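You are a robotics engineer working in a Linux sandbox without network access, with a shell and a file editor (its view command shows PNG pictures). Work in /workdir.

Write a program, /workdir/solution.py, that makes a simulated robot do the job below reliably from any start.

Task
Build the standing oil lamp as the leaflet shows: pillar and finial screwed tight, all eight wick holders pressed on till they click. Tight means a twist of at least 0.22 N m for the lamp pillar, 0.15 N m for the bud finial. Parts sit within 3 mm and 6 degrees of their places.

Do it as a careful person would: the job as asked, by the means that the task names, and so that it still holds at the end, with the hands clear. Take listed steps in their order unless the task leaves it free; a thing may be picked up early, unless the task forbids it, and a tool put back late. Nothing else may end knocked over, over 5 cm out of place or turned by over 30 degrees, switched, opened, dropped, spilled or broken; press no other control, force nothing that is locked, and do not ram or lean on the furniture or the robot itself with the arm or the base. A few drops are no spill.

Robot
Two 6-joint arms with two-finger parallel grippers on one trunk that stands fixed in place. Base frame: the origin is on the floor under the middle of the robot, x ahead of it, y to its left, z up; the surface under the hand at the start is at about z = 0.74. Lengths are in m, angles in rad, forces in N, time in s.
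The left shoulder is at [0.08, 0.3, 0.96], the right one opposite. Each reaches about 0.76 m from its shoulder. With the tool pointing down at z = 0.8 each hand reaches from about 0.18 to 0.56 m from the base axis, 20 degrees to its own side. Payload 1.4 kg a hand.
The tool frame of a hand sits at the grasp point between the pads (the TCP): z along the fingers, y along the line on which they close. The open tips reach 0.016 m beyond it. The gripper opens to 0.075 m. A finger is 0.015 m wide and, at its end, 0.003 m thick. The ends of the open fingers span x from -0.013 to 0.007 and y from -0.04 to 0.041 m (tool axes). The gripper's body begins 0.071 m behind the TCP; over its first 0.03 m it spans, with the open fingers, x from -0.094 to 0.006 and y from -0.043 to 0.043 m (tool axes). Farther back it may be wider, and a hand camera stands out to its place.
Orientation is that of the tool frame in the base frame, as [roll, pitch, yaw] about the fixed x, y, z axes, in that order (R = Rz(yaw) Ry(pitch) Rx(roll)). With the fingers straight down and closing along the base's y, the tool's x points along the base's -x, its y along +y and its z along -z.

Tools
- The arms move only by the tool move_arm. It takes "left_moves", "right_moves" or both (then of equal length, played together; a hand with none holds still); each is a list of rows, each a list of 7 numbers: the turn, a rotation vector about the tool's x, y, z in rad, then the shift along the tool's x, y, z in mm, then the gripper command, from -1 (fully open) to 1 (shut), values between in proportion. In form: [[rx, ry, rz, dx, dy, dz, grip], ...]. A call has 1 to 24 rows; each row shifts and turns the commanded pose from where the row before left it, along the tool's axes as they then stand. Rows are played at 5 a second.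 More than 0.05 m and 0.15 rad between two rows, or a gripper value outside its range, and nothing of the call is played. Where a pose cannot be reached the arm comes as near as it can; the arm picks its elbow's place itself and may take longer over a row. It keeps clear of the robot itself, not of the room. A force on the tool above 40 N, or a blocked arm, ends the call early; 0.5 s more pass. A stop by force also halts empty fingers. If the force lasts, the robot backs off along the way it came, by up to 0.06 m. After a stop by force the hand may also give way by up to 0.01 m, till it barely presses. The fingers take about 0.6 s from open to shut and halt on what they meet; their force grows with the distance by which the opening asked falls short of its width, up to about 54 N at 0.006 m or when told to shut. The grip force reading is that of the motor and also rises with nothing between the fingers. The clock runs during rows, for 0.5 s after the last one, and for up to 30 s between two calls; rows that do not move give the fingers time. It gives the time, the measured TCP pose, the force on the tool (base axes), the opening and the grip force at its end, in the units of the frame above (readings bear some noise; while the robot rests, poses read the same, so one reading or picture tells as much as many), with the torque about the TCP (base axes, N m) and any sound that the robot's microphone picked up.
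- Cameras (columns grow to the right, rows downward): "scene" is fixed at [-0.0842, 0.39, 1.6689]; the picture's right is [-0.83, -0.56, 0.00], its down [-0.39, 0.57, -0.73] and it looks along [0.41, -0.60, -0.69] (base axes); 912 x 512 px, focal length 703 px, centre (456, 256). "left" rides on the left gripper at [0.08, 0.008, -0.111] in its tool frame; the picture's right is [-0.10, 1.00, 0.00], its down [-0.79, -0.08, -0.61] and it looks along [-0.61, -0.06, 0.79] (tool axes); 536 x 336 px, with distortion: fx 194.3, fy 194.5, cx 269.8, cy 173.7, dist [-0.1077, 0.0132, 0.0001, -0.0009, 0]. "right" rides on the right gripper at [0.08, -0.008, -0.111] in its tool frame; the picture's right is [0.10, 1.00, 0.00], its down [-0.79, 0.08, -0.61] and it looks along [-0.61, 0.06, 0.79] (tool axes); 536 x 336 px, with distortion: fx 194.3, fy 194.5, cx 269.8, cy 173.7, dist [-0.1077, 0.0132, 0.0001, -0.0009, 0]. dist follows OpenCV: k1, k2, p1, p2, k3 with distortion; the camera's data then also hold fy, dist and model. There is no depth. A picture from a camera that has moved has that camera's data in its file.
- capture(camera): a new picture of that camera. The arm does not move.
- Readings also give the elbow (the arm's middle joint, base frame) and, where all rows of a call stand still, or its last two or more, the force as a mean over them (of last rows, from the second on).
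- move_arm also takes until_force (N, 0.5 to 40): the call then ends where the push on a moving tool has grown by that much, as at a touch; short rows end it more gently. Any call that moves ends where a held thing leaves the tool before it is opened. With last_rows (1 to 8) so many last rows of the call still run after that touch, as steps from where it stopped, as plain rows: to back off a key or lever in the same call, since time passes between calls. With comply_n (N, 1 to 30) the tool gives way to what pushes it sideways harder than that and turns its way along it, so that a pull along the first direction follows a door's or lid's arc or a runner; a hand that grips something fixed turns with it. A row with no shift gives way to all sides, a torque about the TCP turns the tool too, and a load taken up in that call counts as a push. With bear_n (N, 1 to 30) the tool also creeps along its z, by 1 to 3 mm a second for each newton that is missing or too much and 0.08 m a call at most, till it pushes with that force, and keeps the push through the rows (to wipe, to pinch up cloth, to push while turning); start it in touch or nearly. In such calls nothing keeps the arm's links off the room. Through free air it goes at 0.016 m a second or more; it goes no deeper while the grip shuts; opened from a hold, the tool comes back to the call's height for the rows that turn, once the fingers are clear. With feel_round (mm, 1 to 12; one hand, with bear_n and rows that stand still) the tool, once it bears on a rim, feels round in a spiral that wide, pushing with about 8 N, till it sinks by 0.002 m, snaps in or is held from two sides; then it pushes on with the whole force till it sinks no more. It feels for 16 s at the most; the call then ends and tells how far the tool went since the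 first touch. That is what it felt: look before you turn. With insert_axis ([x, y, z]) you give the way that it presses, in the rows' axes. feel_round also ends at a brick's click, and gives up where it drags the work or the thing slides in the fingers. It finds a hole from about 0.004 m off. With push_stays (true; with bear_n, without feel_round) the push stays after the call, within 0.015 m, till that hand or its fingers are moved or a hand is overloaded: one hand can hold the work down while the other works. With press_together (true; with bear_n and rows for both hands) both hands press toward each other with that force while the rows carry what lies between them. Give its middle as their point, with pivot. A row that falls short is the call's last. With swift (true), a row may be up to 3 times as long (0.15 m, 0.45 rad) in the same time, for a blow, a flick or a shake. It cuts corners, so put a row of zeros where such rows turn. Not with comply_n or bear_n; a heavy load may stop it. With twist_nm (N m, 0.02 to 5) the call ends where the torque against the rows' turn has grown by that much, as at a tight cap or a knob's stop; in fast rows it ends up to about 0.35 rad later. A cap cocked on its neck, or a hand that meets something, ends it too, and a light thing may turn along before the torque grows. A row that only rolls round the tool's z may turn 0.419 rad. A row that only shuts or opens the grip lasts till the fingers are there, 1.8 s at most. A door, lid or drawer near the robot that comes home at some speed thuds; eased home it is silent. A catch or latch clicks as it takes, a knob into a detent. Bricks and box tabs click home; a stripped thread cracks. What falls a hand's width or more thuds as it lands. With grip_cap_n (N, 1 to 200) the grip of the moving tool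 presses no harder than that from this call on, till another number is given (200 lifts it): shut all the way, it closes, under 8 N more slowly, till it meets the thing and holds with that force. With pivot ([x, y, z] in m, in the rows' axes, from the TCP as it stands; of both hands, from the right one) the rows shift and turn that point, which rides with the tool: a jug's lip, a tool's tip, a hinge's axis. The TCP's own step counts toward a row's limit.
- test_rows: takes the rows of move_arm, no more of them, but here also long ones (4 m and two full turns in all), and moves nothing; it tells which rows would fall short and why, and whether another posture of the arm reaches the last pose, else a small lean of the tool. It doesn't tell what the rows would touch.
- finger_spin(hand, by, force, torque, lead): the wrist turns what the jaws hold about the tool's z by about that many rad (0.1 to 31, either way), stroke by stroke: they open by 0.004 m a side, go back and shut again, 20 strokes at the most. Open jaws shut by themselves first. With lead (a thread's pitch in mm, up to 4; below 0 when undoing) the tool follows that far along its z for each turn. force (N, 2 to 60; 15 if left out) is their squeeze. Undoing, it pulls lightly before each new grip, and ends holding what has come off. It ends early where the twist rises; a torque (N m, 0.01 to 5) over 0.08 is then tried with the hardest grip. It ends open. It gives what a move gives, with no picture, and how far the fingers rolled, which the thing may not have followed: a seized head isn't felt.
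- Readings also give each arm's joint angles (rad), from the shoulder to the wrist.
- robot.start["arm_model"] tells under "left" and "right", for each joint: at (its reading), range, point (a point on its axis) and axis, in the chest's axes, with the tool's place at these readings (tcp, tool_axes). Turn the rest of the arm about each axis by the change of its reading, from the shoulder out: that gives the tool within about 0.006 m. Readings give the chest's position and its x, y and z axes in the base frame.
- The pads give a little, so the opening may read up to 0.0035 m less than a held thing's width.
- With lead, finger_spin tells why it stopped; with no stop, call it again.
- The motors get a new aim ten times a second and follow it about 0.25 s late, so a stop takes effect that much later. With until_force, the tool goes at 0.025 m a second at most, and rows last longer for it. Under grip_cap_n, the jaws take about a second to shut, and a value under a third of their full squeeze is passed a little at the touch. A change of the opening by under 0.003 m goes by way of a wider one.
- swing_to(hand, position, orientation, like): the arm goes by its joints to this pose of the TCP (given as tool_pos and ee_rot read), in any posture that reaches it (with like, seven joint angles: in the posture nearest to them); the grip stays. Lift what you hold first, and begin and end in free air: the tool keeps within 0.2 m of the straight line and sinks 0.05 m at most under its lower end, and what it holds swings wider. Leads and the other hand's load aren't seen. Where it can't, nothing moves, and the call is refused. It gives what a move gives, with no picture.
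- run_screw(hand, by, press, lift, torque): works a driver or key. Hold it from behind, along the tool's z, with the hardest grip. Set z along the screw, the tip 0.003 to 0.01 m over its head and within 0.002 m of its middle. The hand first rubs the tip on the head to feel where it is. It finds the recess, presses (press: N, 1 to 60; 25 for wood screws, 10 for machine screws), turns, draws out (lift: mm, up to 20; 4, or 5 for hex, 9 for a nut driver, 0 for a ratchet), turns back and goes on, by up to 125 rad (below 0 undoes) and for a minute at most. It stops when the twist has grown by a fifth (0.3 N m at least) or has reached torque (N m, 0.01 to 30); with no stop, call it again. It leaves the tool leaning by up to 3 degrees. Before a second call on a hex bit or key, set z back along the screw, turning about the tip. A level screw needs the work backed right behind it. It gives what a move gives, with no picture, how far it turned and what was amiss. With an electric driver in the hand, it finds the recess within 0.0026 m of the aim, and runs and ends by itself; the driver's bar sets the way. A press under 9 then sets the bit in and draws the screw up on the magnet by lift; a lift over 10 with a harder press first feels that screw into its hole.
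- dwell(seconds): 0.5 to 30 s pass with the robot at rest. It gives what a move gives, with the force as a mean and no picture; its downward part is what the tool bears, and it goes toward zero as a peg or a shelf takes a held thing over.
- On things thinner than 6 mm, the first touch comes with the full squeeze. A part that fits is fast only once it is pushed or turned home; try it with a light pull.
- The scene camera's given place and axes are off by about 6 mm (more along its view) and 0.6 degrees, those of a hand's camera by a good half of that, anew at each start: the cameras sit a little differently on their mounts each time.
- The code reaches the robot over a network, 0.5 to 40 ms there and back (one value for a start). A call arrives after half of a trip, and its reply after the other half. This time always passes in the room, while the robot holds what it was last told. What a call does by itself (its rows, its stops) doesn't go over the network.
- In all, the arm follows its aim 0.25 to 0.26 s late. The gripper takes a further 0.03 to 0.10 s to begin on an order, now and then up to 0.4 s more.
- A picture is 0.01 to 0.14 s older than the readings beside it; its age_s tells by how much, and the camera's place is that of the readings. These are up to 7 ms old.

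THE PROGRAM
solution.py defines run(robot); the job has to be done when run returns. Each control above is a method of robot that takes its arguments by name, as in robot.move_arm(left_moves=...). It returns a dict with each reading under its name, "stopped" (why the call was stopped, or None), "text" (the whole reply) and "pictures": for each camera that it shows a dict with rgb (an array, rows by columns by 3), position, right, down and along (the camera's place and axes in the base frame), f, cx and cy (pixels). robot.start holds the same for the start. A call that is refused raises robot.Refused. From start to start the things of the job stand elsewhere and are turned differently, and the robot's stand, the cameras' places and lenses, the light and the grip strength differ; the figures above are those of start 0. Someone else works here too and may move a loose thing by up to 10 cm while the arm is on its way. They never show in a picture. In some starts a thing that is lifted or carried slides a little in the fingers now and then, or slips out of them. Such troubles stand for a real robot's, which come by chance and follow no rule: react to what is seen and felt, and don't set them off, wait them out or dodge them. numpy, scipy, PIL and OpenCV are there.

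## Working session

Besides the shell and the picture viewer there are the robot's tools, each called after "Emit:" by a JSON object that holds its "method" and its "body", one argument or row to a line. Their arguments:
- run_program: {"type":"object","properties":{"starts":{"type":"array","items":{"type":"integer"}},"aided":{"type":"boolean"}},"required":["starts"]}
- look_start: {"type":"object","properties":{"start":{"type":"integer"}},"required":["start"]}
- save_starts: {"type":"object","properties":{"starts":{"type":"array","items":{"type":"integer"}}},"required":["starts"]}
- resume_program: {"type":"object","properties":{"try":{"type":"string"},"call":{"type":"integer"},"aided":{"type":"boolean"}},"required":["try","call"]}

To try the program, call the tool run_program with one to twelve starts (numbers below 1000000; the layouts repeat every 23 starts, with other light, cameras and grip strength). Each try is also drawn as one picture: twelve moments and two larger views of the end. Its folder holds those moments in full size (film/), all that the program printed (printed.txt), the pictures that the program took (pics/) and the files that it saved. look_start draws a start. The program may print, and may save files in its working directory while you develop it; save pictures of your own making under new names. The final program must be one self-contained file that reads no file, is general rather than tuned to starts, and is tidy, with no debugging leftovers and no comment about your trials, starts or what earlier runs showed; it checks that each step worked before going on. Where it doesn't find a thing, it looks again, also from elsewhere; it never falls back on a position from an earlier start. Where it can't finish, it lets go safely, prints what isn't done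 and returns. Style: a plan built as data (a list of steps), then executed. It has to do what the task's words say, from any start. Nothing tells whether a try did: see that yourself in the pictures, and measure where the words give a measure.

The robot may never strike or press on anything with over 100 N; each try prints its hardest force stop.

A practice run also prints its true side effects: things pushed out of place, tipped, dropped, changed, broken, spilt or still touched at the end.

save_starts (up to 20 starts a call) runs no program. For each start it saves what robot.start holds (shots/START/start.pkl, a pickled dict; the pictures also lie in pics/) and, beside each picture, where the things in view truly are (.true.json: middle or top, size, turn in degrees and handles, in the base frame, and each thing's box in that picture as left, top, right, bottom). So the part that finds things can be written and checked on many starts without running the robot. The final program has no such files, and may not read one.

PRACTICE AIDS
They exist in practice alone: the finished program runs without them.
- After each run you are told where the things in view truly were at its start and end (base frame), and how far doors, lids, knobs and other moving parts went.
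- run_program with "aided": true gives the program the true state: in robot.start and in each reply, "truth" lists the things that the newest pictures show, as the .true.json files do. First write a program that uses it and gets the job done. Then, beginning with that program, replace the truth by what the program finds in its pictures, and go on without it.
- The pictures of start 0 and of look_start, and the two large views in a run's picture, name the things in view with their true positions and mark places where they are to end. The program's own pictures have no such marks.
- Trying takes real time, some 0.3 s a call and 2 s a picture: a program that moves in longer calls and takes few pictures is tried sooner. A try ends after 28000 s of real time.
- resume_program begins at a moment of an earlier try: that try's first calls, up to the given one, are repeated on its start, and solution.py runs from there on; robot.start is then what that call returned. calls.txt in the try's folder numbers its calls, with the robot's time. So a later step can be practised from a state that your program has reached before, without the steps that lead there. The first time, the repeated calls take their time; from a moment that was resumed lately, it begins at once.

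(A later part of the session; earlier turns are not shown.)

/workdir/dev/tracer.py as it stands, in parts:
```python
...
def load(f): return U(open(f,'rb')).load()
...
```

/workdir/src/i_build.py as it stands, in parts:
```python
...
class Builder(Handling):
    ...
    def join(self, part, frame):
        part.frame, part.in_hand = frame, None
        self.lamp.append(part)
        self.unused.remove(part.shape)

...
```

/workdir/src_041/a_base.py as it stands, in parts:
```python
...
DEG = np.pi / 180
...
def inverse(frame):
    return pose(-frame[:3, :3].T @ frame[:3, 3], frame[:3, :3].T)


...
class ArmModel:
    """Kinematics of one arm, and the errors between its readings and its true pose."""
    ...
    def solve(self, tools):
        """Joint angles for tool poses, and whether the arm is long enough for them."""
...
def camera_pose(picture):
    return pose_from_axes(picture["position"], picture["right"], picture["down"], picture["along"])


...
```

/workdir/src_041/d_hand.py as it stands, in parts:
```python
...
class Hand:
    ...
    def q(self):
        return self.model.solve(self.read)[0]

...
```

Emit:
{"method": "run_program", "body": {
  "starts": [235,238,239,240,241,243],
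  "aided": false
}}

```text
start 235: the program ran to its end; ended at 2268 s after 1647 calls; force stops 0; side effects: none; picture: runs/041_start235/film.png
truly, at the start (base frame, m): oil lamp foot middle [0.56, -0.289, 0.797], turned -95.0 degrees; drip plate middle [0.57, -0.473, 0.752], turned -85.0 degrees; pot-shaped knop middle [0.347, -0.122, 0.755], turned -31.0 degrees; ribbed ring middle [0.402, -0.009, 0.749], turned -84.0 degrees; five-beaked oil dish middle [0.557, -0.118, 0.752], turned -90.0 degrees; lamp baluster middle [0.518, 0.04, 0.756], turned 25.0 degrees; three-beaked oil dish middle [0.496, -0.678, 0.751], turned 116.0 degrees; lamp pillar middle [0.424, -0.514, 0.804], turned -11.0 degrees; bud finial middle [0.312, -0.225, 0.764], turned -141.0 degrees; wick holder middle [0.334, -0.516, 0.755], turned 146.0 degrees; wick holder middle [0.418, -0.149, 0.755], turned 90.0 degrees; wick holder middle [0.368, -0.392, 0.767], turned 16.0 degrees; wick holder middle [0.429, -0.094, 0.755], turned -43.0 degrees; wick holder middle [0.472, -0.392, 0.755], turned -146.0 degrees; wick holder middle [0.446, 0.039, 0.755], turned 167.0 degrees; wick holder middle [0.43, -0.229, 0.767], turned 45.0 degrees
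truly, at the end (base frame, m): oil lamp foot middle [0.56, -0.29, 0.797], turned -95.0 degrees; drip plate middle [0.561, -0.29, 0.784], turned -62.0 degrees; pot-shaped knop middle [0.561, -0.29, 0.811], turned -7.0 degrees; ribbed ring middle [0.56, -0.29, 0.835], turned -157.0 degrees; five-beaked oil dish middle [0.555, -0.286, 0.896], turned -126.0 degrees; lamp baluster middle [0.56, -0.289, 0.924], turned -10.0 degrees; three-beaked oil dish middle [0.565, -0.284, 0.951], turned 135.0 degrees; lamp pillar middle [0.56, -0.29, 0.908], turned 23.0 degrees; bud finial middle [0.56, -0.29, 0.986], turned -77.0 degrees; wick holder middle [0.574, -0.247, 0.904], turned 147.0 degrees; wick holder middle [0.574, -0.333, 0.903], turned 114.0 degrees; wick holder middle [0.567, -0.315, 0.96], turned -70.0 degrees; wick holder middle [0.524, -0.263, 0.904], turned -104.0 degrees; wick holder middle [0.523, -0.316, 0.903], turned -87.0 degrees; wick holder middle [0.579, -0.27, 0.959], turned 163.0 degrees; wick holder middle [0.534, -0.282, 0.96], turned 27.0 degrees
The lamp is built.

start 238: the program ran to its end; ended at 1735 s after 909 calls; force stops 0; side effects: none; picture: runs/041_start238/film.png
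truly, at the start (base frame, m): oil lamp foot middle [0.469, -0.353, 0.797], turned -90.0 degrees; drip plate middle [0.494, -0.519, 0.752], turned 51.0 degrees; pot-shaped knop middle [0.367, -0.156, 0.755], turned -92.0 degrees; ribbed ring middle [0.343, -0.073, 0.749], turned -45.0 degrees; five-beaked oil dish middle [0.48, -0.186, 0.752], turned -85.0 degrees; lamp baluster middle [0.443, -0.009, 0.756], turned 128.0 degrees; three-beaked oil dish middle [0.448, -0.682, 0.751], turned 20.0 degrees; lamp pillar middle [0.291, -0.553, 0.804], turned -128.0 degrees; bud finial middle [0.267, -0.439, 0.764], turned -113.0 degrees; wick holder middle [0.298, -0.606, 0.755], turned -15.0 degrees; wick holder middle [0.266, -0.226, 0.755], turned -96.0 degrees; wick holder middle [0.318, -0.416, 0.768], turned -39.0 degrees; wick holder middle [0.324, -0.459, 0.755], turned -134.0 degrees; wick holder middle [0.292, -0.188, 0.755], turned 129.0 degrees; wick holder middle [0.269, -0.1, 0.755], turned -65.0 degrees; wick holder middle [0.277, -0.308, 0.755], turned 101.0 degrees
truly, at the end (base frame, m): oil lamp foot middle [0.469, -0.353, 0.797], turned -90.0 degrees; drip plate middle [0.47, -0.353, 0.784], turned 3.0 degrees; pot-shaped knop middle [0.338, -0.2, 0.755], turned -63.0 degrees; ribbed ring middle [0.343, -0.073, 0.749], turned -45.0 degrees; five-beaked oil dish middle [0.48, -0.186, 0.752], turned -85.0 degrees; lamp baluster middle [0.443, -0.009, 0.756], turned 128.0 degrees; three-beaked oil dish middle [0.448, -0.682, 0.751], turned 20.0 degrees; lamp pillar middle [0.291, -0.553, 0.804], turned -128.0 degrees; bud finial middle [0.267, -0.439, 0.764], turned -113.0 degrees; wick holder middle [0.298, -0.606, 0.755], turned -15.0 degrees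; wick holder middle [0.266, -0.226, 0.755], turned -96.0 degrees; wick holder middle [0.318, -0.417, 0.768], turned -39.0 degrees; wick holder middle [0.324, -0.459, 0.755], turned -134.0 degrees; wick holder middle [0.292, -0.188, 0.755], turned 129.0 degrees; wick holder middle [0.269, -0.1, 0.755], turned -65.0 degrees; wick holder middle [0.277, -0.308, 0.755], turned 101.0 degrees
Trouble in the step 'slide the knop on': the knop slipped out of the fingers
Trouble in the step 'slide the knop on': the knop is not where it was
Trouble in the step 'slide the knop on': the knop is not where it was
Trouble in the step 'slide the knop on': the knop cannot be brought within reach
Trouble in the step 'slide the knop on': the knop is not where it was
Not done: slide the knop on; slide the ribbed ring on; screw the pillar tight; slide the five-beaked dish on; press holder 1 on the five-beaked dish; press holder 2 on the five-beaked dish; press holder 3 on the five-beaked dish; press holder 4 on the five-beaked dish; press holder 5 on the five-beaked dish; slide the baluster on; slide the three-beaked dish on; press holder 1 on the three-beaked dish; press holder 2 on the three-beaked dish; press holder 3 on the three-beaked dish; bring the beaks in line; screw the finial tight; take the hands away

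start 239: the program ran to its end; ended at 2250 s after 1632 calls; force stops 0; side effects: none; picture: runs/041_start239/film.png
truly, at the start (base frame, m): oil lamp foot middle [0.567, 0.052, 0.797], turned -50.0 degrees; drip plate middle [0.675, -0.039, 0.752], turned -45.0 degrees; pot-shaped knop middle [0.279, 0.328, 0.755], turned -158.0 degrees; ribbed ring middle [0.366, 0.284, 0.749], turned -78.0 degrees; five-beaked oil dish middle [0.435, 0.175, 0.752], turned -44.0 degrees; lamp baluster middle [0.234, 0.13, 0.756], turned 126.0 degrees; three-beaked oil dish middle [0.76, -0.235, 0.751], turned -94.0 degrees; lamp pillar middle [0.582, -0.098, 0.804], turned -30.0 degrees; bud finial middle [0.621, -0.155, 0.764], turned -148.0 degrees; wick holder middle [0.419, 0.057, 0.767], turned 37.0 degrees; wick holder middle [0.283, 0.154, 0.755], turned 162.0 degrees; wick holder middle [0.747, -0.08, 0.755], turned -69.0 degrees; wick holder middle [0.389, -0.056, 0.755], turned 49.0 degrees; wick holder middle [0.317, 0.084, 0.755], turned 64.0 degrees; wick holder middle [0.404, -0.116, 0.755], turned -153.0 degrees; wick holder middle [0.327, 0.035, 0.755], turned 145.0 degrees
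truly, at the end (base frame, m): oil lamp foot middle [0.555, 0.088, 0.797], turned -49.0 degrees; drip plate middle [0.555, 0.088, 0.784], turned -21.0 degrees; pot-shaped knop middle [0.555, 0.088, 0.811], turned 95.0 degrees; ribbed ring middle [0.556, 0.088, 0.835], turned -18.0 degrees; five-beaked oil dish middle [0.549, 0.085, 0.896], turned -68.0 degrees; lamp baluster middle [0.556, 0.088, 0.924], turned -138.0 degrees; three-beaked oil dish middle [0.791, -0.238, 0.751], turned -96.0 degrees; lamp pillar middle [0.555, 0.088, 0.908], turned -26.0 degrees; bud finial middle [0.621, -0.155, 0.764], turned -148.0 degrees; wick holder middle [0.419, 0.057, 0.767], turned 37.0 degrees; wick holder middle [0.513, 0.071, 0.903], turned -102.0 degrees; wick holder middle [0.747, -0.08, 0.755], turned -69.0 degrees; wick holder middle [0.527, 0.122, 0.904], turned 134.0 degrees; wick holder middle [0.559, 0.043, 0.903], turned 143.0 degrees; wick holder middle [0.599, 0.077, 0.904], turned 144.0 degrees; wick holder middle [0.579, 0.126, 0.903], turned 144.0 degrees
Trouble in the step 'find the foot': the foot is not where it was
Trouble in the step 'slide the three-beaked dish on': the fingers did not close on the part
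Trouble in the step 'slide the three-beaked dish on': the three-beaked dish cannot be grasped
Trouble in the step 'slide the three-beaked dish on': the three-beaked dish cannot be grasped
Trouble in the step 'slide the three-beaked dish on': the three-beaked dish cannot be grasped
Trouble in the step 'slide the three-beaked dish on': the three-beaked dish cannot be grasped
Not done: slide the three-beaked dish on; press holder 1 on the three-beaked dish; press holder 2 on the three-beaked dish; press holder 3 on the three-beaked dish; bring the beaks in line; screw the finial tight; take the hands away

start 240: the program ran to its end; ended at 2515 s after 1865 calls; force stops 0; side effects: none; picture: runs/041_start240/film.png
truly, at the start (base frame, m): oil lamp foot middle [0.454, 0.056, 0.797], turned -93.0 degrees; drip plate middle [0.462, -0.101, 0.752], turned -85.0 degrees; pot-shaped knop middle [0.316, 0.189, 0.755], turned -70.0 degrees; ribbed ring middle [0.508, 0.403, 0.749], turned -47.0 degrees; five-beaked oil dish middle [0.448, 0.227, 0.752], turned -83.0 degrees; lamp baluster middle [0.323, 0.375, 0.756], turned -32.0 degrees; three-beaked oil dish middle [0.349, -0.224, 0.751], turned -88.0 degrees; lamp pillar middle [0.266, -0.109, 0.804], turned 28.0 degrees; bud finial middle [0.364, -0.318, 0.764], turned -156.0 degrees; wick holder middle [0.452, 0.349, 0.755], turned -29.0 degrees; wick holder middle [0.229, 0.262, 0.755], turned -43.0 degrees; wick holder middle [0.214, -0.191, 0.755], turned -84.0 degrees; wick holder middle [0.326, 0.282, 0.755], turned 31.0 degrees; wick holder middle [0.339, 0.248, 0.755], turned -90.0 degrees; wick holder middle [0.251, -0.175, 0.755], turned 156.0 degrees; wick holder middle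 [0.467, -0.238, 0.755], turned -45.0 degrees
truly, at the end (base frame, m): oil lamp foot middle [0.454, 0.055, 0.797], turned -94.0 degrees; drip plate middle [0.454, 0.055, 0.784], turned -169.0 degrees; pot-shaped knop middle [0.454, 0.055, 0.811], turned 2.0 degrees; ribbed ring middle [0.454, 0.055, 0.835], turned -169.0 degrees; five-beaked oil dish middle [0.448, 0.053, 0.896], turned -67.0 degrees; lamp baluster middle [0.454, 0.055, 0.924], turned -154.0 degrees; three-beaked oil dish middle [0.452, 0.049, 0.951], turned -22.0 degrees; lamp pillar middle [0.454, 0.055, 0.908], turned 109.0 degrees; bud finial middle [0.454, 0.055, 0.986], turned -164.0 degrees; wick holder middle [0.498, 0.046, 0.904], turned -114.0 degrees; wick holder middle [0.424, 0.089, 0.903], turned 5.0 degrees; wick holder middle [0.438, 0.076, 0.96], turned 12.0 degrees; wick holder middle [0.413, 0.038, 0.904], turned -16.0 degrees; wick holder middle [0.477, 0.094, 0.904], turned -55.0 degrees; wick holder middle [0.481, 0.059, 0.96], turned -63.0 degrees; wick holder middle [0.458, 0.011, 0.904], turned 27.0 degrees
Trouble in the step 'slide the ribbed ring on': the ribbed ring is not where it was
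The lamp is built.

start 241: the program ran to its end; ended at 1764 s after 1290 calls; force stops 0; side effects: none; picture: runs/041_start241/film.png
truly, at the start (base frame, m): oil lamp foot middle [0.531, -0.164, 0.797], turned -89.0 degrees; drip plate middle [0.572, -0.32, 0.752], turned -89.0 degrees; pot-shaped knop middle [0.386, 0.013, 0.755], turned -99.0 degrees; ribbed ring middle [0.322, 0.018, 0.749], turned -133.0 degrees; five-beaked oil dish middle [0.515, 0.041, 0.752], turned -82.0 degrees; lamp baluster middle [0.363, 0.104, 0.756], turned -92.0 degrees; three-beaked oil dish middle [0.472, -0.46, 0.751], turned -61.0 degrees; lamp pillar middle [0.364, -0.468, 0.804], turned 120.0 degrees; bud finial middle [0.388, -0.326, 0.764], turned 142.0 degrees; wick holder middle [0.444, 0.167, 0.755], turned -61.0 degrees; wick holder middle [0.388, -0.254, 0.755], turned 4.0 degrees; wick holder middle [0.342, -0.181, 0.767], turned 88.0 degrees; wick holder middle [0.306, -0.37, 0.755], turned 105.0 degrees; wick holder middle [0.335, -0.118, 0.767], turned -172.0 degrees; wick holder middle [0.513, -0.066, 0.755], turned 178.0 degrees; wick holder middle [0.335, -0.318, 0.755], turned -149.0 degrees
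truly, at the end (base frame, m): oil lamp foot middle [0.546, -0.147, 0.797], turned -44.0 degrees; drip plate middle [0.546, -0.147, 0.784], turned -90.0 degrees; pot-shaped knop middle [0.545, -0.146, 0.811], turned -90.0 degrees; ribbed ring middle [0.546, -0.146, 0.835], turned -114.0 degrees; five-beaked oil dish middle [0.515, 0.041, 0.752], turned -82.0 degrees; lamp baluster middle [0.363, 0.104, 0.756], turned -92.0 degrees; three-beaked oil dish middle [0.472, -0.46, 0.751], turned -61.0 degrees; lamp pillar middle [0.546, -0.147, 0.912], turned 20.0 degrees; bud finial middle [0.388, -0.326, 0.764], turned 142.0 degrees; wick holder middle [0.444, 0.167, 0.755], turned -61.0 degrees; wick holder middle [0.388, -0.254, 0.755], turned 4.0 degrees; wick holder middle [0.342, -0.181, 0.767], turned 88.0 degrees; wick holder middle [0.306, -0.37, 0.755], turned 105.0 degrees; wick holder middle [0.335, -0.118, 0.767], turned -172.0 degrees; wick holder middle [0.513, -0.066, 0.755], turned 178.0 degrees; wick holder middle [0.335, -0.318, 0.755], turned -149.0 degrees
Trouble in the step 'slide the drip plate on': the drip plate is not where it was
Trouble in the step 'slide the ribbed ring on': the ribbed ring is not where it was
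Trouble in the step 'screw the pillar tight': right hand out of reach, approached as far as the arm can
Trouble in the step 'screw the pillar tight': the lamp is not where it was
Trouble in the step 'screw the pillar tight': the fingers did not close on the part
Trouble in the step 'screw the pillar tight': the fingers did not close on the part
Trouble in the step 'screw the pillar tight': the fingers did not close on the part
The hands could not be cleared: row 1 steps farther than a row can; nothing moved
Not done: screw the pillar tight; slide the five-beaked dish on; press holder 1 on the five-beaked dish; press holder 2 on the five-beaked dish; press holder 3 on the five-beaked dish; press holder 4 on the five-beaked dish; press holder 5 on the five-beaked dish; slide the baluster on; slide the three-beaked dish on; press holder 1 on the three-beaked dish; press holder 2 on the three-beaked dish; press holder 3 on the three-beaked dish; bring the beaks in line; screw the finial tight; take the hands away

start 243: the program ran to its end; ended at 2786 s after 1982 calls; force stops 0; side effects: none; picture: runs/041_start243/film.png
truly, at the start (base frame, m): oil lamp foot middle [0.557, 0.076, 0.797], turned -49.0 degrees; drip plate middle [0.653, -0.037, 0.752], turned -36.0 degrees; pot-shaped knop middle [0.321, 0.129, 0.755], turned 139.0 degrees; ribbed ring middle [0.242, 0.241, 0.749], turned 149.0 degrees; five-beaked oil dish middle [0.43, 0.186, 0.752], turned -46.0 degrees; lamp baluster middle [0.328, 0.298, 0.756], turned -79.0 degrees; three-beaked oil dish middle [0.71, -0.225, 0.751], turned -48.0 degrees; lamp pillar middle [0.575, -0.125, 0.804], turned 168.0 degrees; bud finial middle [0.657, -0.308, 0.764], turned 137.0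 degrees; wick holder middle [0.436, -0.145, 0.755], turned 13.0 degrees; wick holder middle [0.273, 0.069, 0.755], turned 155.0 degrees; wick holder middle [0.76, -0.146, 0.755], turned 168.0 degrees; wick holder middle [0.273, 0.147, 0.755], turned -55.0 degrees; wick holder middle [0.528, -0.226, 0.755], turned -13.0 degrees; wick holder middle [0.433, 0.033, 0.755], turned 4.0 degrees; wick holder middle [0.354, -0.062, 0.755], turned -111.0 degrees
truly, at the end (base frame, m): oil lamp foot middle [0.557, 0.076, 0.797], turned -49.0 degrees; drip plate middle [0.557, 0.076, 0.784], turned -24.0 degrees; pot-shaped knop middle [0.557, 0.076, 0.811], turned 151.0 degrees; ribbed ring middle [0.556, 0.076, 0.835], turned -151.0 degrees; five-beaked oil dish middle [0.551, 0.074, 0.896], turned -70.0 degrees; lamp baluster middle [0.557, 0.076, 0.924], turned -175.0 degrees; three-beaked oil dish middle [0.552, 0.072, 0.951], turned -48.0 degrees; lamp pillar middle [0.557, 0.076, 0.908], turned 177.0 degrees; bud finial middle [0.657, -0.308, 0.764], turned 137.0 degrees; wick holder middle [0.6, 0.064, 0.904], turned -172.0 degrees; wick holder middle [0.793, -0.136, 0.747], turned 80.0 degrees; wick holder middle [0.582, 0.114, 0.904], turned 17.0 degrees; wick holder middle [0.558, 0.031, 0.904], turned 2.0 degrees; wick holder middle [0.552, 0.103, 0.959], turned 52.0 degrees; wick holder middle [0.514, 0.061, 0.903], turned 20.0 degrees; wick holder middle [0.583, 0.068, 0.959], turned 125.0 degrees
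Trouble in the step 'press holder 3 on the three-beaked dish': the fingers did not close on the part
Trouble in the step 'press holder 3 on the three-beaked dish': the wick holder cannot be grasped
Trouble in the step 'press holder 3 on the three-beaked dish': the wick holder cannot be grasped
Trouble in the step 'press holder 3 on the three-beaked dish': the wick holder cannot be grasped
Trouble in the step 'press holder 3 on the three-beaked dish': the wick holder cannot be grasped
Not done: press holder 3 on the three-beaked dish; bring the beaks in line; screw the finial tight; take the hands away
```

```bash
cd /workdir; for s in 238 239 241 243; do echo == $s; ls runs/041_start$s; ls runs/041_start$s/pics | wc -l; done; ls runs/041_start238/pics | head; cat runs/041_start238/pics/$(ls runs/041_start238/pics | grep json | sed -n 5p) | head -c 900; cat dev/dry.py
```

```text
== 238
calls.txt
film
film.png
pics
printed.txt
solution.py
344
== 239
calls.txt
film
film.png
pics
printed.txt
solution.py
564
== 241
calls.txt
film
film.png
pics
printed.txt
solution.py
408
== 243
calls.txt
film
film.png
pics
printed.txt
solution.py
540
000_left.json
000_left.png
000_right.json
000_right.png
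000_scene.json
000_scene.png
007_right.json
007_right.png
010_right.json
010_right.png
{"position": [0.1225, -0.4301, 1.0618], "right": [0.3365, 0.9408, -0.039], "down": [0.4893, -0.1395, 0.8609], "along": [0.8046, -0.3089, -0.5073], "f": 194.3, "cx": 269.8, "cy": 173.7, "fy": 194.5, "dist": [-0.1077, 0.0132, 0.0001, -0.0009, 0], "model": "radial", "age_s": 0.016}"""Plan a whole job from a survey checkpoint without the robot."""
import sys,time; sys.path.insert(0,'/workdir/dev')
import tracer
from tracer import *
class Dry(Builder):
    def travel(s,hand,tool):
        space=s.space(hand); ent=space.way_out(tool)[::-1]; lv=space.way_out(hand.tool)
        q=hand.model.postures(np.array([lv[-1],ent[0]]))[0]
        if space.route(*q) is None: s.out.append('NOWAY')
        s.put(hand,tool)
    def put(s,hand,tool):
        r=hand.as_read(tool); hand.reply=dict(hand.reply); hand.reply[hand.side+'_tool_pos']=r[:3,3]; hand.reply[hand.side+'_ee_rot']=Rotation.from_matrix(r[:3,:3]).as_euler('xyz')
    def gap(s,hand,g): hand.reply=dict(hand.reply); hand.reply[hand.side+'_finger_gap']=g
    def inspect(s,hand,thing):
        try: s.viewpoints(hand,thing.middle,thing.shape.radius)
        except Trouble: s.out.append('NOVIEW')
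    def pick(s,m):
        h,t=m.hand,m.thing; tool=t.frame@m.grasp; q,mg=h.model.postures(tool); sp=s.space(h,m.opening,[t])
        room=clearance(h.model,q[None],sp.gap,sp.points)[0]; own=own_clearance(h.model,q[None],sp.gap)[0]
        on=m.grasp[:3,3]+m.grasp[:3,2]*.009
        tag='%s%s%.0f'%('' if m.final else 'BRUSH' if m.end is None else 'relay',h.side[0].upper(),m.cost)
        if m.cost>8 or not m.final: tag+='(%s%s t%.0f h%.0f m%.0f e%.0f r%.1f o%.1f)'%('' if t.upright else 'lying ',np.int32(t.position[:2]*1e3),np.arccos(-tool[2,2])/DEG,on[2]*1e3,mg/DEG,q[2]/DEG,room*1e3,own*1e3)
        s.out.append(tag); s.gap(h,m.width+PICK_ROOM)
        if FULL: s.travel(h,raised(tool,HOVER))
        s.put(h,raised(tool,HOVER)); s.gap(h,m.width)
        t.in_hand=inverse(m.grasp); t.rest=shifted(t.frame,-s.bench.floor(t.middle)); s.loose.remove(t); h.load=t
    def put_down(s,h,end):
        t=h.load
        if FULL: s.travel(h,raised(end@inverse(t.in_hand),HOVER))
        h.load=None; t.frame=pose(s.bench.floor(end[:3,3]),rot(UP*heading(end[:,0]))) if end[2,2]>.8 else end; s.loose.append(t)
    def drop(s,h,place,lift):
        t=h.load
        if FULL: s.travel(h,raised(place@inverse(t.in_hand),lift))
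        h.load=None; s.join(t,place)
    def slide_on(s,shape,height):
        h,place,rim=s.bring(shape,height); s.drop(h,place(),rim+.014)
    def screw_on(s,shape,height,thread,grip,torque):
        h,place,rim=s.bring(shape,height+thread,True); s.drop(h,place(),rim+.014); p=s.part(shape)
        h,g,span=s.stroke(p,grip,height); s.out.append('%s%.0fdeg'%(h.side[0],span/DEG)); p.frame=s.seat(height,0)
    def press_on(s,m,dish,pin): s.drop(m.hand,pose(apply(dish.frame,pin),m.end[:3,:3]),.02)
    def turn_dish(s,dish,angle):
        s.out.append('TURN%.0f'%(angle/DEG)); T=turn_about(dish.position,UP*angle)
        for p in s.on_dish(dish): p.frame=T@p.frame
    def align_dishes(s): pass
    def park_hands(s): pass
FULL='full' in sys.argv
for f in sys.argv[1:]:
    if f=='full': continue
    k,n,b=load('runs/%s/ck1.pkl'%f); b.__class__=Dry; P_=b.bench.points; on=(abs(P_[:,2]-.752)<1e-6)&(inset(b.bench.board,Bench.BOARD,P_)>-1e-4); P_[on]=apply(b.bench.board,apply(inverse(b.bench.board),P_[on])*((83/86,177/180,1) if f<'025' else 1)); b.out=[]; t0=time.time()
    for h in b.hands: h.failures=[]; h.checks=0; h.slack=np.zeros(6); h.offset=np.eye(4)
    for name,action,*args in PLAN[1:-1]:
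        b.out.append('|'+(args[0].name[:4] if args and action.__name__!='press_holder' else ''))
        try: getattr(b,action.__name__)(*args)
        except Trouble as e: b.out.append('TROUBLE %s'%e); break
    print(f,' '.join(b.out),'%.0fs'%(time.time()-t0),flush=True)
```

View /workdir/runs/041_start241/film.png

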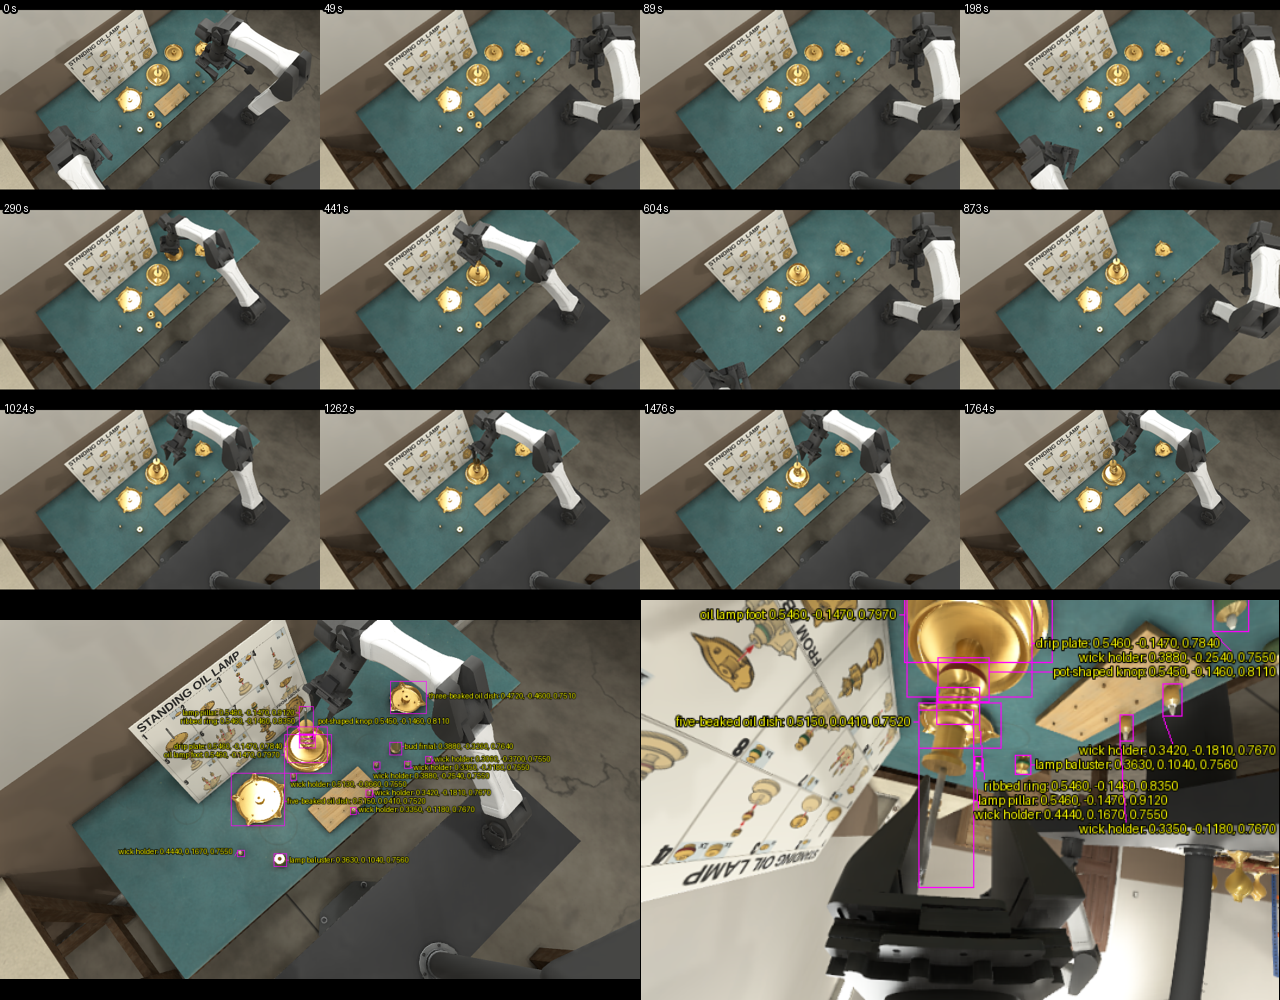

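```bash
cd /workdir; cat > dev/plist.py <<'EOF'
"""List a run's pictures with the TCP as read:  RUN first last [montage numbers...]"""
import sys,glob,json,os,pickle; sys.path.insert(0,'/workdir/src')
from a_base import *
np.set_printoptions(precision=0,suppress=True,linewidth=200)
run='runs/'+sys.argv[1]; a,b=int(sys.argv[2]),int(sys.argv[3])
st=pickle.load(open('shots/0/start.pkl','rb')); M={s:ArmModel(st,s) for s in('left','right')}
T={int(l.split()[0]):float(l.split()[1]) for l in open(run+'/calls.txt')}
out=[]
for f in sorted(glob.glob(run+'/pics/*.json'),key=lambda f:int(os.path.basename(f).split('_')[0])):
    n,s=os.path.basename(f)[:-5].split('_'); n=int(n)
    if s=='scene' or not a<=n<=b: continue
    t=camera_pose(json.load(open(f)))@inverse(M[s].mount); q=M[s].solve(t)[0]/DEG
    out.append('%d%s %.0fs %d,%d,%d t%.0f e%.0f'%(n,s[0],T.get(n,0),*(t[:3,3]*1e3),np.arccos(-t[2,2])/DEG,q[2]))
print(' | '.join(out))
EOF
cat > dev/mont.py <<'EOF'
import sys,glob,cv2,numpy as np
run='runs/'+sys.argv[1]; ims=[]
for n in sys.argv[2:]:
    im=cv2.imread(glob.glob(run+'/pics/%03d_*.png'%int(n))[0]); cv2.putText(im,n,(5,20),0,.7,(0,0,255),2); ims.append(im)
while len(ims)%3: ims.append(ims[0]*0)
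cv2.imwrite('view/t.png',np.vstack([np.hstack(ims[i:i+3]) for i in range(0,len(ims),3)]))
EOF
export OMP_NUM_THREADS=1; python3 dev/plist.py 041_start241 640 1300; echo; python3 dev/plist.py 041_start238 150 910
```

```text
671r 820s 533,-153,899 t7 e60 | 675r 824s 363,-436,871 t45 e126 | 679r 828s 328,-440,878 t59 e164 | 688r 836s 357,-476,860 t31 e130 | 703r 850s 356,-475,857 t30 e130 | 707r 860s 520,-156,958 t29 e74 | 716r 876s 523,-154,958 t30 e75 | 734r 901s 524,-147,960 t31 e75 | 758r 934s 513,-154,971 t29 e71 | 770r 951s 248,-349,969 t9 e121 | 773r 952s 200,-497,985 t26 e120 | 776r 958s 249,-472,921 t12 e122 | 779r 961s 315,-387,1018 t35 e118 | 782r 965s 325,-306,920 t15 e123 | 785r 968s 242,-245,984 t22 e125 | 789r 973s 313,-166,943 t28 e123 | 792r 978s 223,-42,976 t36 e124 | 795r 980s 241,-90,992 t23 e110 | 798r 985s 282,-147,912 t3 e105 | 802r 989s 135,-465,1005 t20 e119 | 807l 998s 279,349,981 t5 e110 | 812l 1014s 226,479,992 t22 e116 | 817l 1028s 271,459,929 t9 e114 | 823l 1038s 341,387,1021 t30 e109 | 828l 1049s 353,311,930 t13 e110 | 833l 1059s 278,253,992 t19 e116 | 840l 1066s 358,176,950 t25 e110 | 846l 1074s 283,55,982 t32 e114 | 852l 1079s 292,107,1001 t20 e99 | 857l 1087s 327,160,930 t8 e88 | 861l 1091s 184,449,1018 t20 e115 | 876r 1114s 528,-169,909 t46 e65 | 886r 1127s 281,-318,950 t12 e123 | 890r 1132s 247,-487,967 t30 e123 | 894r 1138s 294,-449,901 t16 e124 | 897r 1141s 350,-348,999 t39 e122 | 901r 1146s 348,-256,901 t19 e123 | 905r 1151s 257,-202,965 t27 e130 | 909r 1157s 314,-109,922 t32 e122 | 912r 1160s 198,8,957 t40 e126 | 916r 1165s 224,-38,974 t27 e112 | 919r 1168s 278,-91,894 t1 e103 | 923r 1177s 135,-465,1004 t20 e120 | 928l 1199s 314,319,960 t9 e111 | 933l 1208s 273,474,971 t26 e118 | 938l 1216s 317,443,910 t13 e114 | 943l 1224s 379,352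,999 t34 e112 | 949l 1234s 381,266,909 t16 e110 | 954l 1239s 297,212,971 t22 e120 | 959l 1245s 364,120,929 t28 e107 | 965l 1259s 263,0,962 t36 e116 | 971l 1267s 283,55,981 t24 e102 | 976l 1277s 329,106,910 t4 e87 | 979l 1285s 184,448,1018 t20 e115 | 994r 1313s 527,-168,909 t47 e65 | 1022r 1356s 535,-173,903 t46 e64 | 1041r 1380s 527,-170,904 t46 e65 | 1061r 1406s 214,-374,988 t5 e118 | 1064r 1412s 157,-497,1004 t22 e116 | 1068r 1416s 202,-486,940 t8 e119 | 1071r 1420s 275,-419,1039 t31 e112 | 1074r 1424s 291,-348,940 t10 e122 | 1077r 1426s 221,-284,1004 t18 e121 | 1081r 1433s 304,-217,963 t25 e122 | 1084r 1436s 240,-93,996 t32 e120 | 1087r 1440s 247,-142,1011 t18 e108 | 1090r 1445s 276,-199,932 t7 e107 | 1093r 1461s 134,-466,1004 t20 e120 | 1098l 1473s 242,368,1001 t1 e109 | 1103l 1482s 182,476,1012 t18 e113 | 1108l 1487s 225,466,950 t5 e114 | 1113l 1492s 299,411,1040 t26 e104 | 1119l 1499s 320,346,950 t9 e111 | 1124l 1504s 252,286,1012 t15 e113 | 1130l 1517s 344,225,969 t21 e110 | 1135l 1525s 293,107,1002 t28 e110 | 1140l 1534s 290,158,1020 t16 e97 | 1146l 1549s 317,209,950 t12 e89 | 1149l 1551s 184,449,1018 t20 e115 | 1164r 1569s 492,-163,910 t46 e77 | 1189r 1604s 496,-159,902 t45 e78 | 1208r 1629s 248,-350,970 t9 e121 | 1212r 1634s 200,-496,985 t26 e120 | 1215r 1637s 249,-472,921 t12 e122 | 1218r 1641s 315,-388,1019 t35 e117 | 1221r 1646s 324,-306,921 t15 e123 | 1224r 1649s 242,-245,985 t22 e125 | 1228r 1654s 313,-166,943 t28 e123 | 1232r 1660s 224,-41,977 t36 e123 | 1236r 1666s 240,-90,992 t23 e110 | 1239r 1682s 282,-147,912 t3 e105 | 1242r 1691s 135,-465,1004 t20 e120 | 1247l 1700s 279,349,980 t5 e111 | 1252l 1706s 226,479,991 t22 e116 | 1257l 1715s 271,460,930 t9 e114 | 1262l 1722s 340,387,1020 t30 e109 | 1267l 1728s 353,311,930 t12 e110 | 1273l 1739s 277,252,991 t18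 e116 | 1279l 1747s 358,176,949 t25 e110 | 1284l 1756s 283,54,981 t32 e114 | 1289l 1764s 292,108,1001 t20 e99 | 1295l 0s 327,159,929 t8 e88 | 1298l 0s 184,448,1018 t20 e115

192r 254s 449,-358,894 t12 e89 | 197r 260s 355,-142,819 t5 e113 | 200r 270s 361,-191,815 t45 e129 | 209r 281s 364,-154,795 t10 e116 | 222r 296s 363,-155,792 t10 e116 | 232r 309s 313,-309,959 t9 e112 | 235r 315s 277,-462,969 t26 e119 | 238r 319s 320,-431,908 t12 e115 | 241r 322s 381,-338,998 t34 e113 | 245r 329s 379,-253,907 t16 e110 | 248r 330s 293,-201,969 t22 e120 | 251r 334s 356,-109,927 t29 e108 | 254r 338s 252,7,958 t36 e116 | 257r 341s 274,-42,978 t24 e102 | 261r 345s 321,-95,909 t4 e86 | 264r 348s 181,-447,1017 t20 e116 | 267l 355s 307,314,957 t7 e112 | 271l 392s 269,463,965 t23 e119 | 274l 395s 313,434,905 t12 e115 | 277l 427s 375,344,993 t32 e113 | 281l 435s 375,259,907 t16 e110 | 284l 437s 291,207,969 t22 e120 | 289l 442s 353,116,927 t27 e108 | 292l 445s 254,0,961 t35 e116 | 295l 447s 276,51,983 t24 e102 | 298l 460s 319,101,912 t5 e87 | 303l 464s 185,448,1017 t20 e115 | 308r 468s 360,-273,822 t45 e134 | 312r 472s 368,-225,827 t5 e117 | 319r 511s 377,-238,802 t18 e93 | 332r 529s 376,-237,797 t18 e94 | 338r 537s 302,-13,808 t18 e119 | 362r 568s 300,-17,827 t15 e103 | 366r 573s 316,-61,811 t55 e124 | 372r 580s 240,-358,999 t1 e110 | 376r 584s 185,-468,1011 t18 e114 | 380r 590s 231,-457,950 t5 e115 | 383r 594s 301,-400,1039 t26 e105 | 386r 595s 319,-334,949 t8 e112 | 389r 598s 251,-274,1010 t14 e113 | 393r 605s 339,-214,967 t21 e111 | 396r 610s 284,-98,998 t28 e111 | 399r 611s 285,-146,1019 t16 e97 | 402r 648s 311,-197,948 t12 e90 | 406r 652s 181,-448,1017 t20 e116 | 409l 689s 236,364,999 t2 e109 | 412l 692s 180,468,1008 t17 e114 | 415l 693s 223,458,947 t6 e115 | 418l 696s 296,405,1036 t25 e105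 | 421l 699s 314,339,946 t9 e112 | 424l 702s 249,282,1010 t14 e113 | 428l 705s 336,222,967 t19 e111 | 432l 716s 285,105,999 t27 e110 | 435l 718s 286,154,1019 t16 e97 | 438l 721s 310,204,950 t13 e90 | 442l 725s 184,446,1018 t20 e115 | 447r 730s 326,-41,821 t45 e118 | 451r 733s 302,0,828 t5 e98 | 460r 775s 315,-5,802 t9 e100 | 473r 818s 311,-5,799 t9 e101 | 478r 823s 360,-198,799 t9 e119 | 506r 852s 373,-237,812 t15 e113 | 510r 857s 348,-180,822 t35 e122 | 517r 894s 360,-194,797 t0 e108 | 529r 936s 360,-194,793 t0 e109 | 533r 940s 355,-200,797 t0 e110 | 563r 1004s 379,-204,822 t5 e108 | 567r 1008s 337,-177,817 t44 e133 | 575r 1022s 364,-200,797 t1 e109 | 589r 1038s 364,-200,794 t0 e109 | 594r 1045s 354,-201,794 t1 e111 | 616r 1074s 376,-201,823 t5 e109 | 620r 1078s 338,-176,819 t45 e133 | 625r 1085s 276,-338,978 t5 e111 | 628r 1088s 229,-470,990 t22 e117 | 631r 1092s 273,-448,929 t8 e115 | 634r 1095s 340,-374,1018 t30 e110 | 637r 1100s 352,-298,929 t12 e111 | 640r 1136s 275,-241,990 t18 e116 | 643r 1138s 351,-165,948 t25 e111 | 647r 1143s 272,-45,979 t32 e114 | 650r 1180s 283,-97,998 t20 e99 | 653r 1181s 320,-148,928 t8 e88 | 657r 1185s 181,-445,1019 t20 e116 | 660l 1188s 272,342,979 t2 e111 | 663l 1191s 224,472,987 t19 e116 | 666l 1194s 268,450,926 t9 e115 | 669l 1211s 337,379,1016 t28 e109 | 672l 1213s 349,305,927 t13 e110 | 675l 1215s 273,249,989 t18 e116 | 678l 1218s 349,171,947 t23 e110 | 681l 1221s 274,50,983 t32 e113 | 685l 1225s 286,103,1001 t20 e99 | 688l 1227s 321,155,931 t9 e88 | 691l 1230s 185,447,1018 t20 e115 | 696r 1267s 332,-224,816 t45 e137 | 700r 1302s 328,-175,822 t5 e123 | 706r 1307s 339,-189,797 t1 e115 | 720r 1332s 337,-190,795 t1 e116 | 725r 1337s 359,-138,792 t1 e111 | 749r 1422s 377,-166,818 t5 e109 | 752r 1425s 341,-115,818 t45 e115 | 760r 1433s 363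,-137,797 t2 e112 | 772r 1461s 361,-137,794 t1 e111 | 775r 1464s 359,-138,793 t1 e112 | 794r 1544s 375,-165,818 t5 e109 | 798r 1548s 340,-114,817 t44 e115 | 805r 1555s 363,-136,797 t2 e112 | 817r 1577s 363,-135,795 t1 e111 | 822r 1582s 360,-137,792 t2 e112 | 840r 1612s 351,-125,823 t5 e112 | 844r 1616s 361,-172,816 t45 e129 | 852r 1626s 362,-137,796 t2 e112 | 864r 1643s 358,-138,794 t2 e113 | 867r 1648s 359,-138,792 t2 e112 | 887r 1670s 310,-308,959 t9 e112 | 890r 1674s 274,-462,969 t26 e119 | 893r 1677s 317,-429,908 t12 e116 | 897r 1684s 377,-338,999 t34 e113 | 900r 1721s 376,-252,907 t16 e111 | 903r 1722s 291,-200,969 t22 e121 | 907r 1726s 355,-108,928 t29 e108 | 910r 0s 252,7,959 t36 e116
```

```bash
cd /workdir; python3 dev/mont.py 041_start238 209 222 319 332 338 362 460 473 478 517 529 533; sed -n '209,232p;319,340p' runs/041_start238/calls.txt | tr '\n' ';'
```

```text
209 281.3 s move_arm;210 282.0 s move_arm;211 282.0 s capture;212 284.6 s move_arm;213 285.3 s move_arm;214 285.3 s capture;215 287.9 s move_arm;216 288.6 s move_arm;217 288.6 s capture;218 292.1 s move_arm;219 292.8 s move_arm;220 292.8 s capture;221 295.2 s move_arm;222 295.9 s move_arm;223 295.9 s capture;224 298.7 s move_arm;225 299.4 s move_arm;226 299.4 s capture;227 302.3 s move_arm;228 303.0 s move_arm;229 303.0 s capture;230 308.4 s move_arm;231 309.1 s move_arm;232 309.1 s capture;319 510.6 s move_arm;320 511.4 s move_arm;321 512.1 s move_arm;322 512.1 s capture;323 515.1 s move_arm;324 515.8 s move_arm;325 516.5 s move_arm;326 516.5 s capture;327 522.1 s move_arm;328 523.6 s move_arm;329 527.4 s move_arm;330 528.5 s move_arm;331 529.2 s move_arm;332 529.2 s capture;333 532.4 s move_arm;334 533.1 s move_arm;335 533.9 s move_arm;336 533.9 s capture;337 536.6 s move_arm;338 537.4 s move_arm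;339 537.4 s capture;340 540.8 s move_arm;
```

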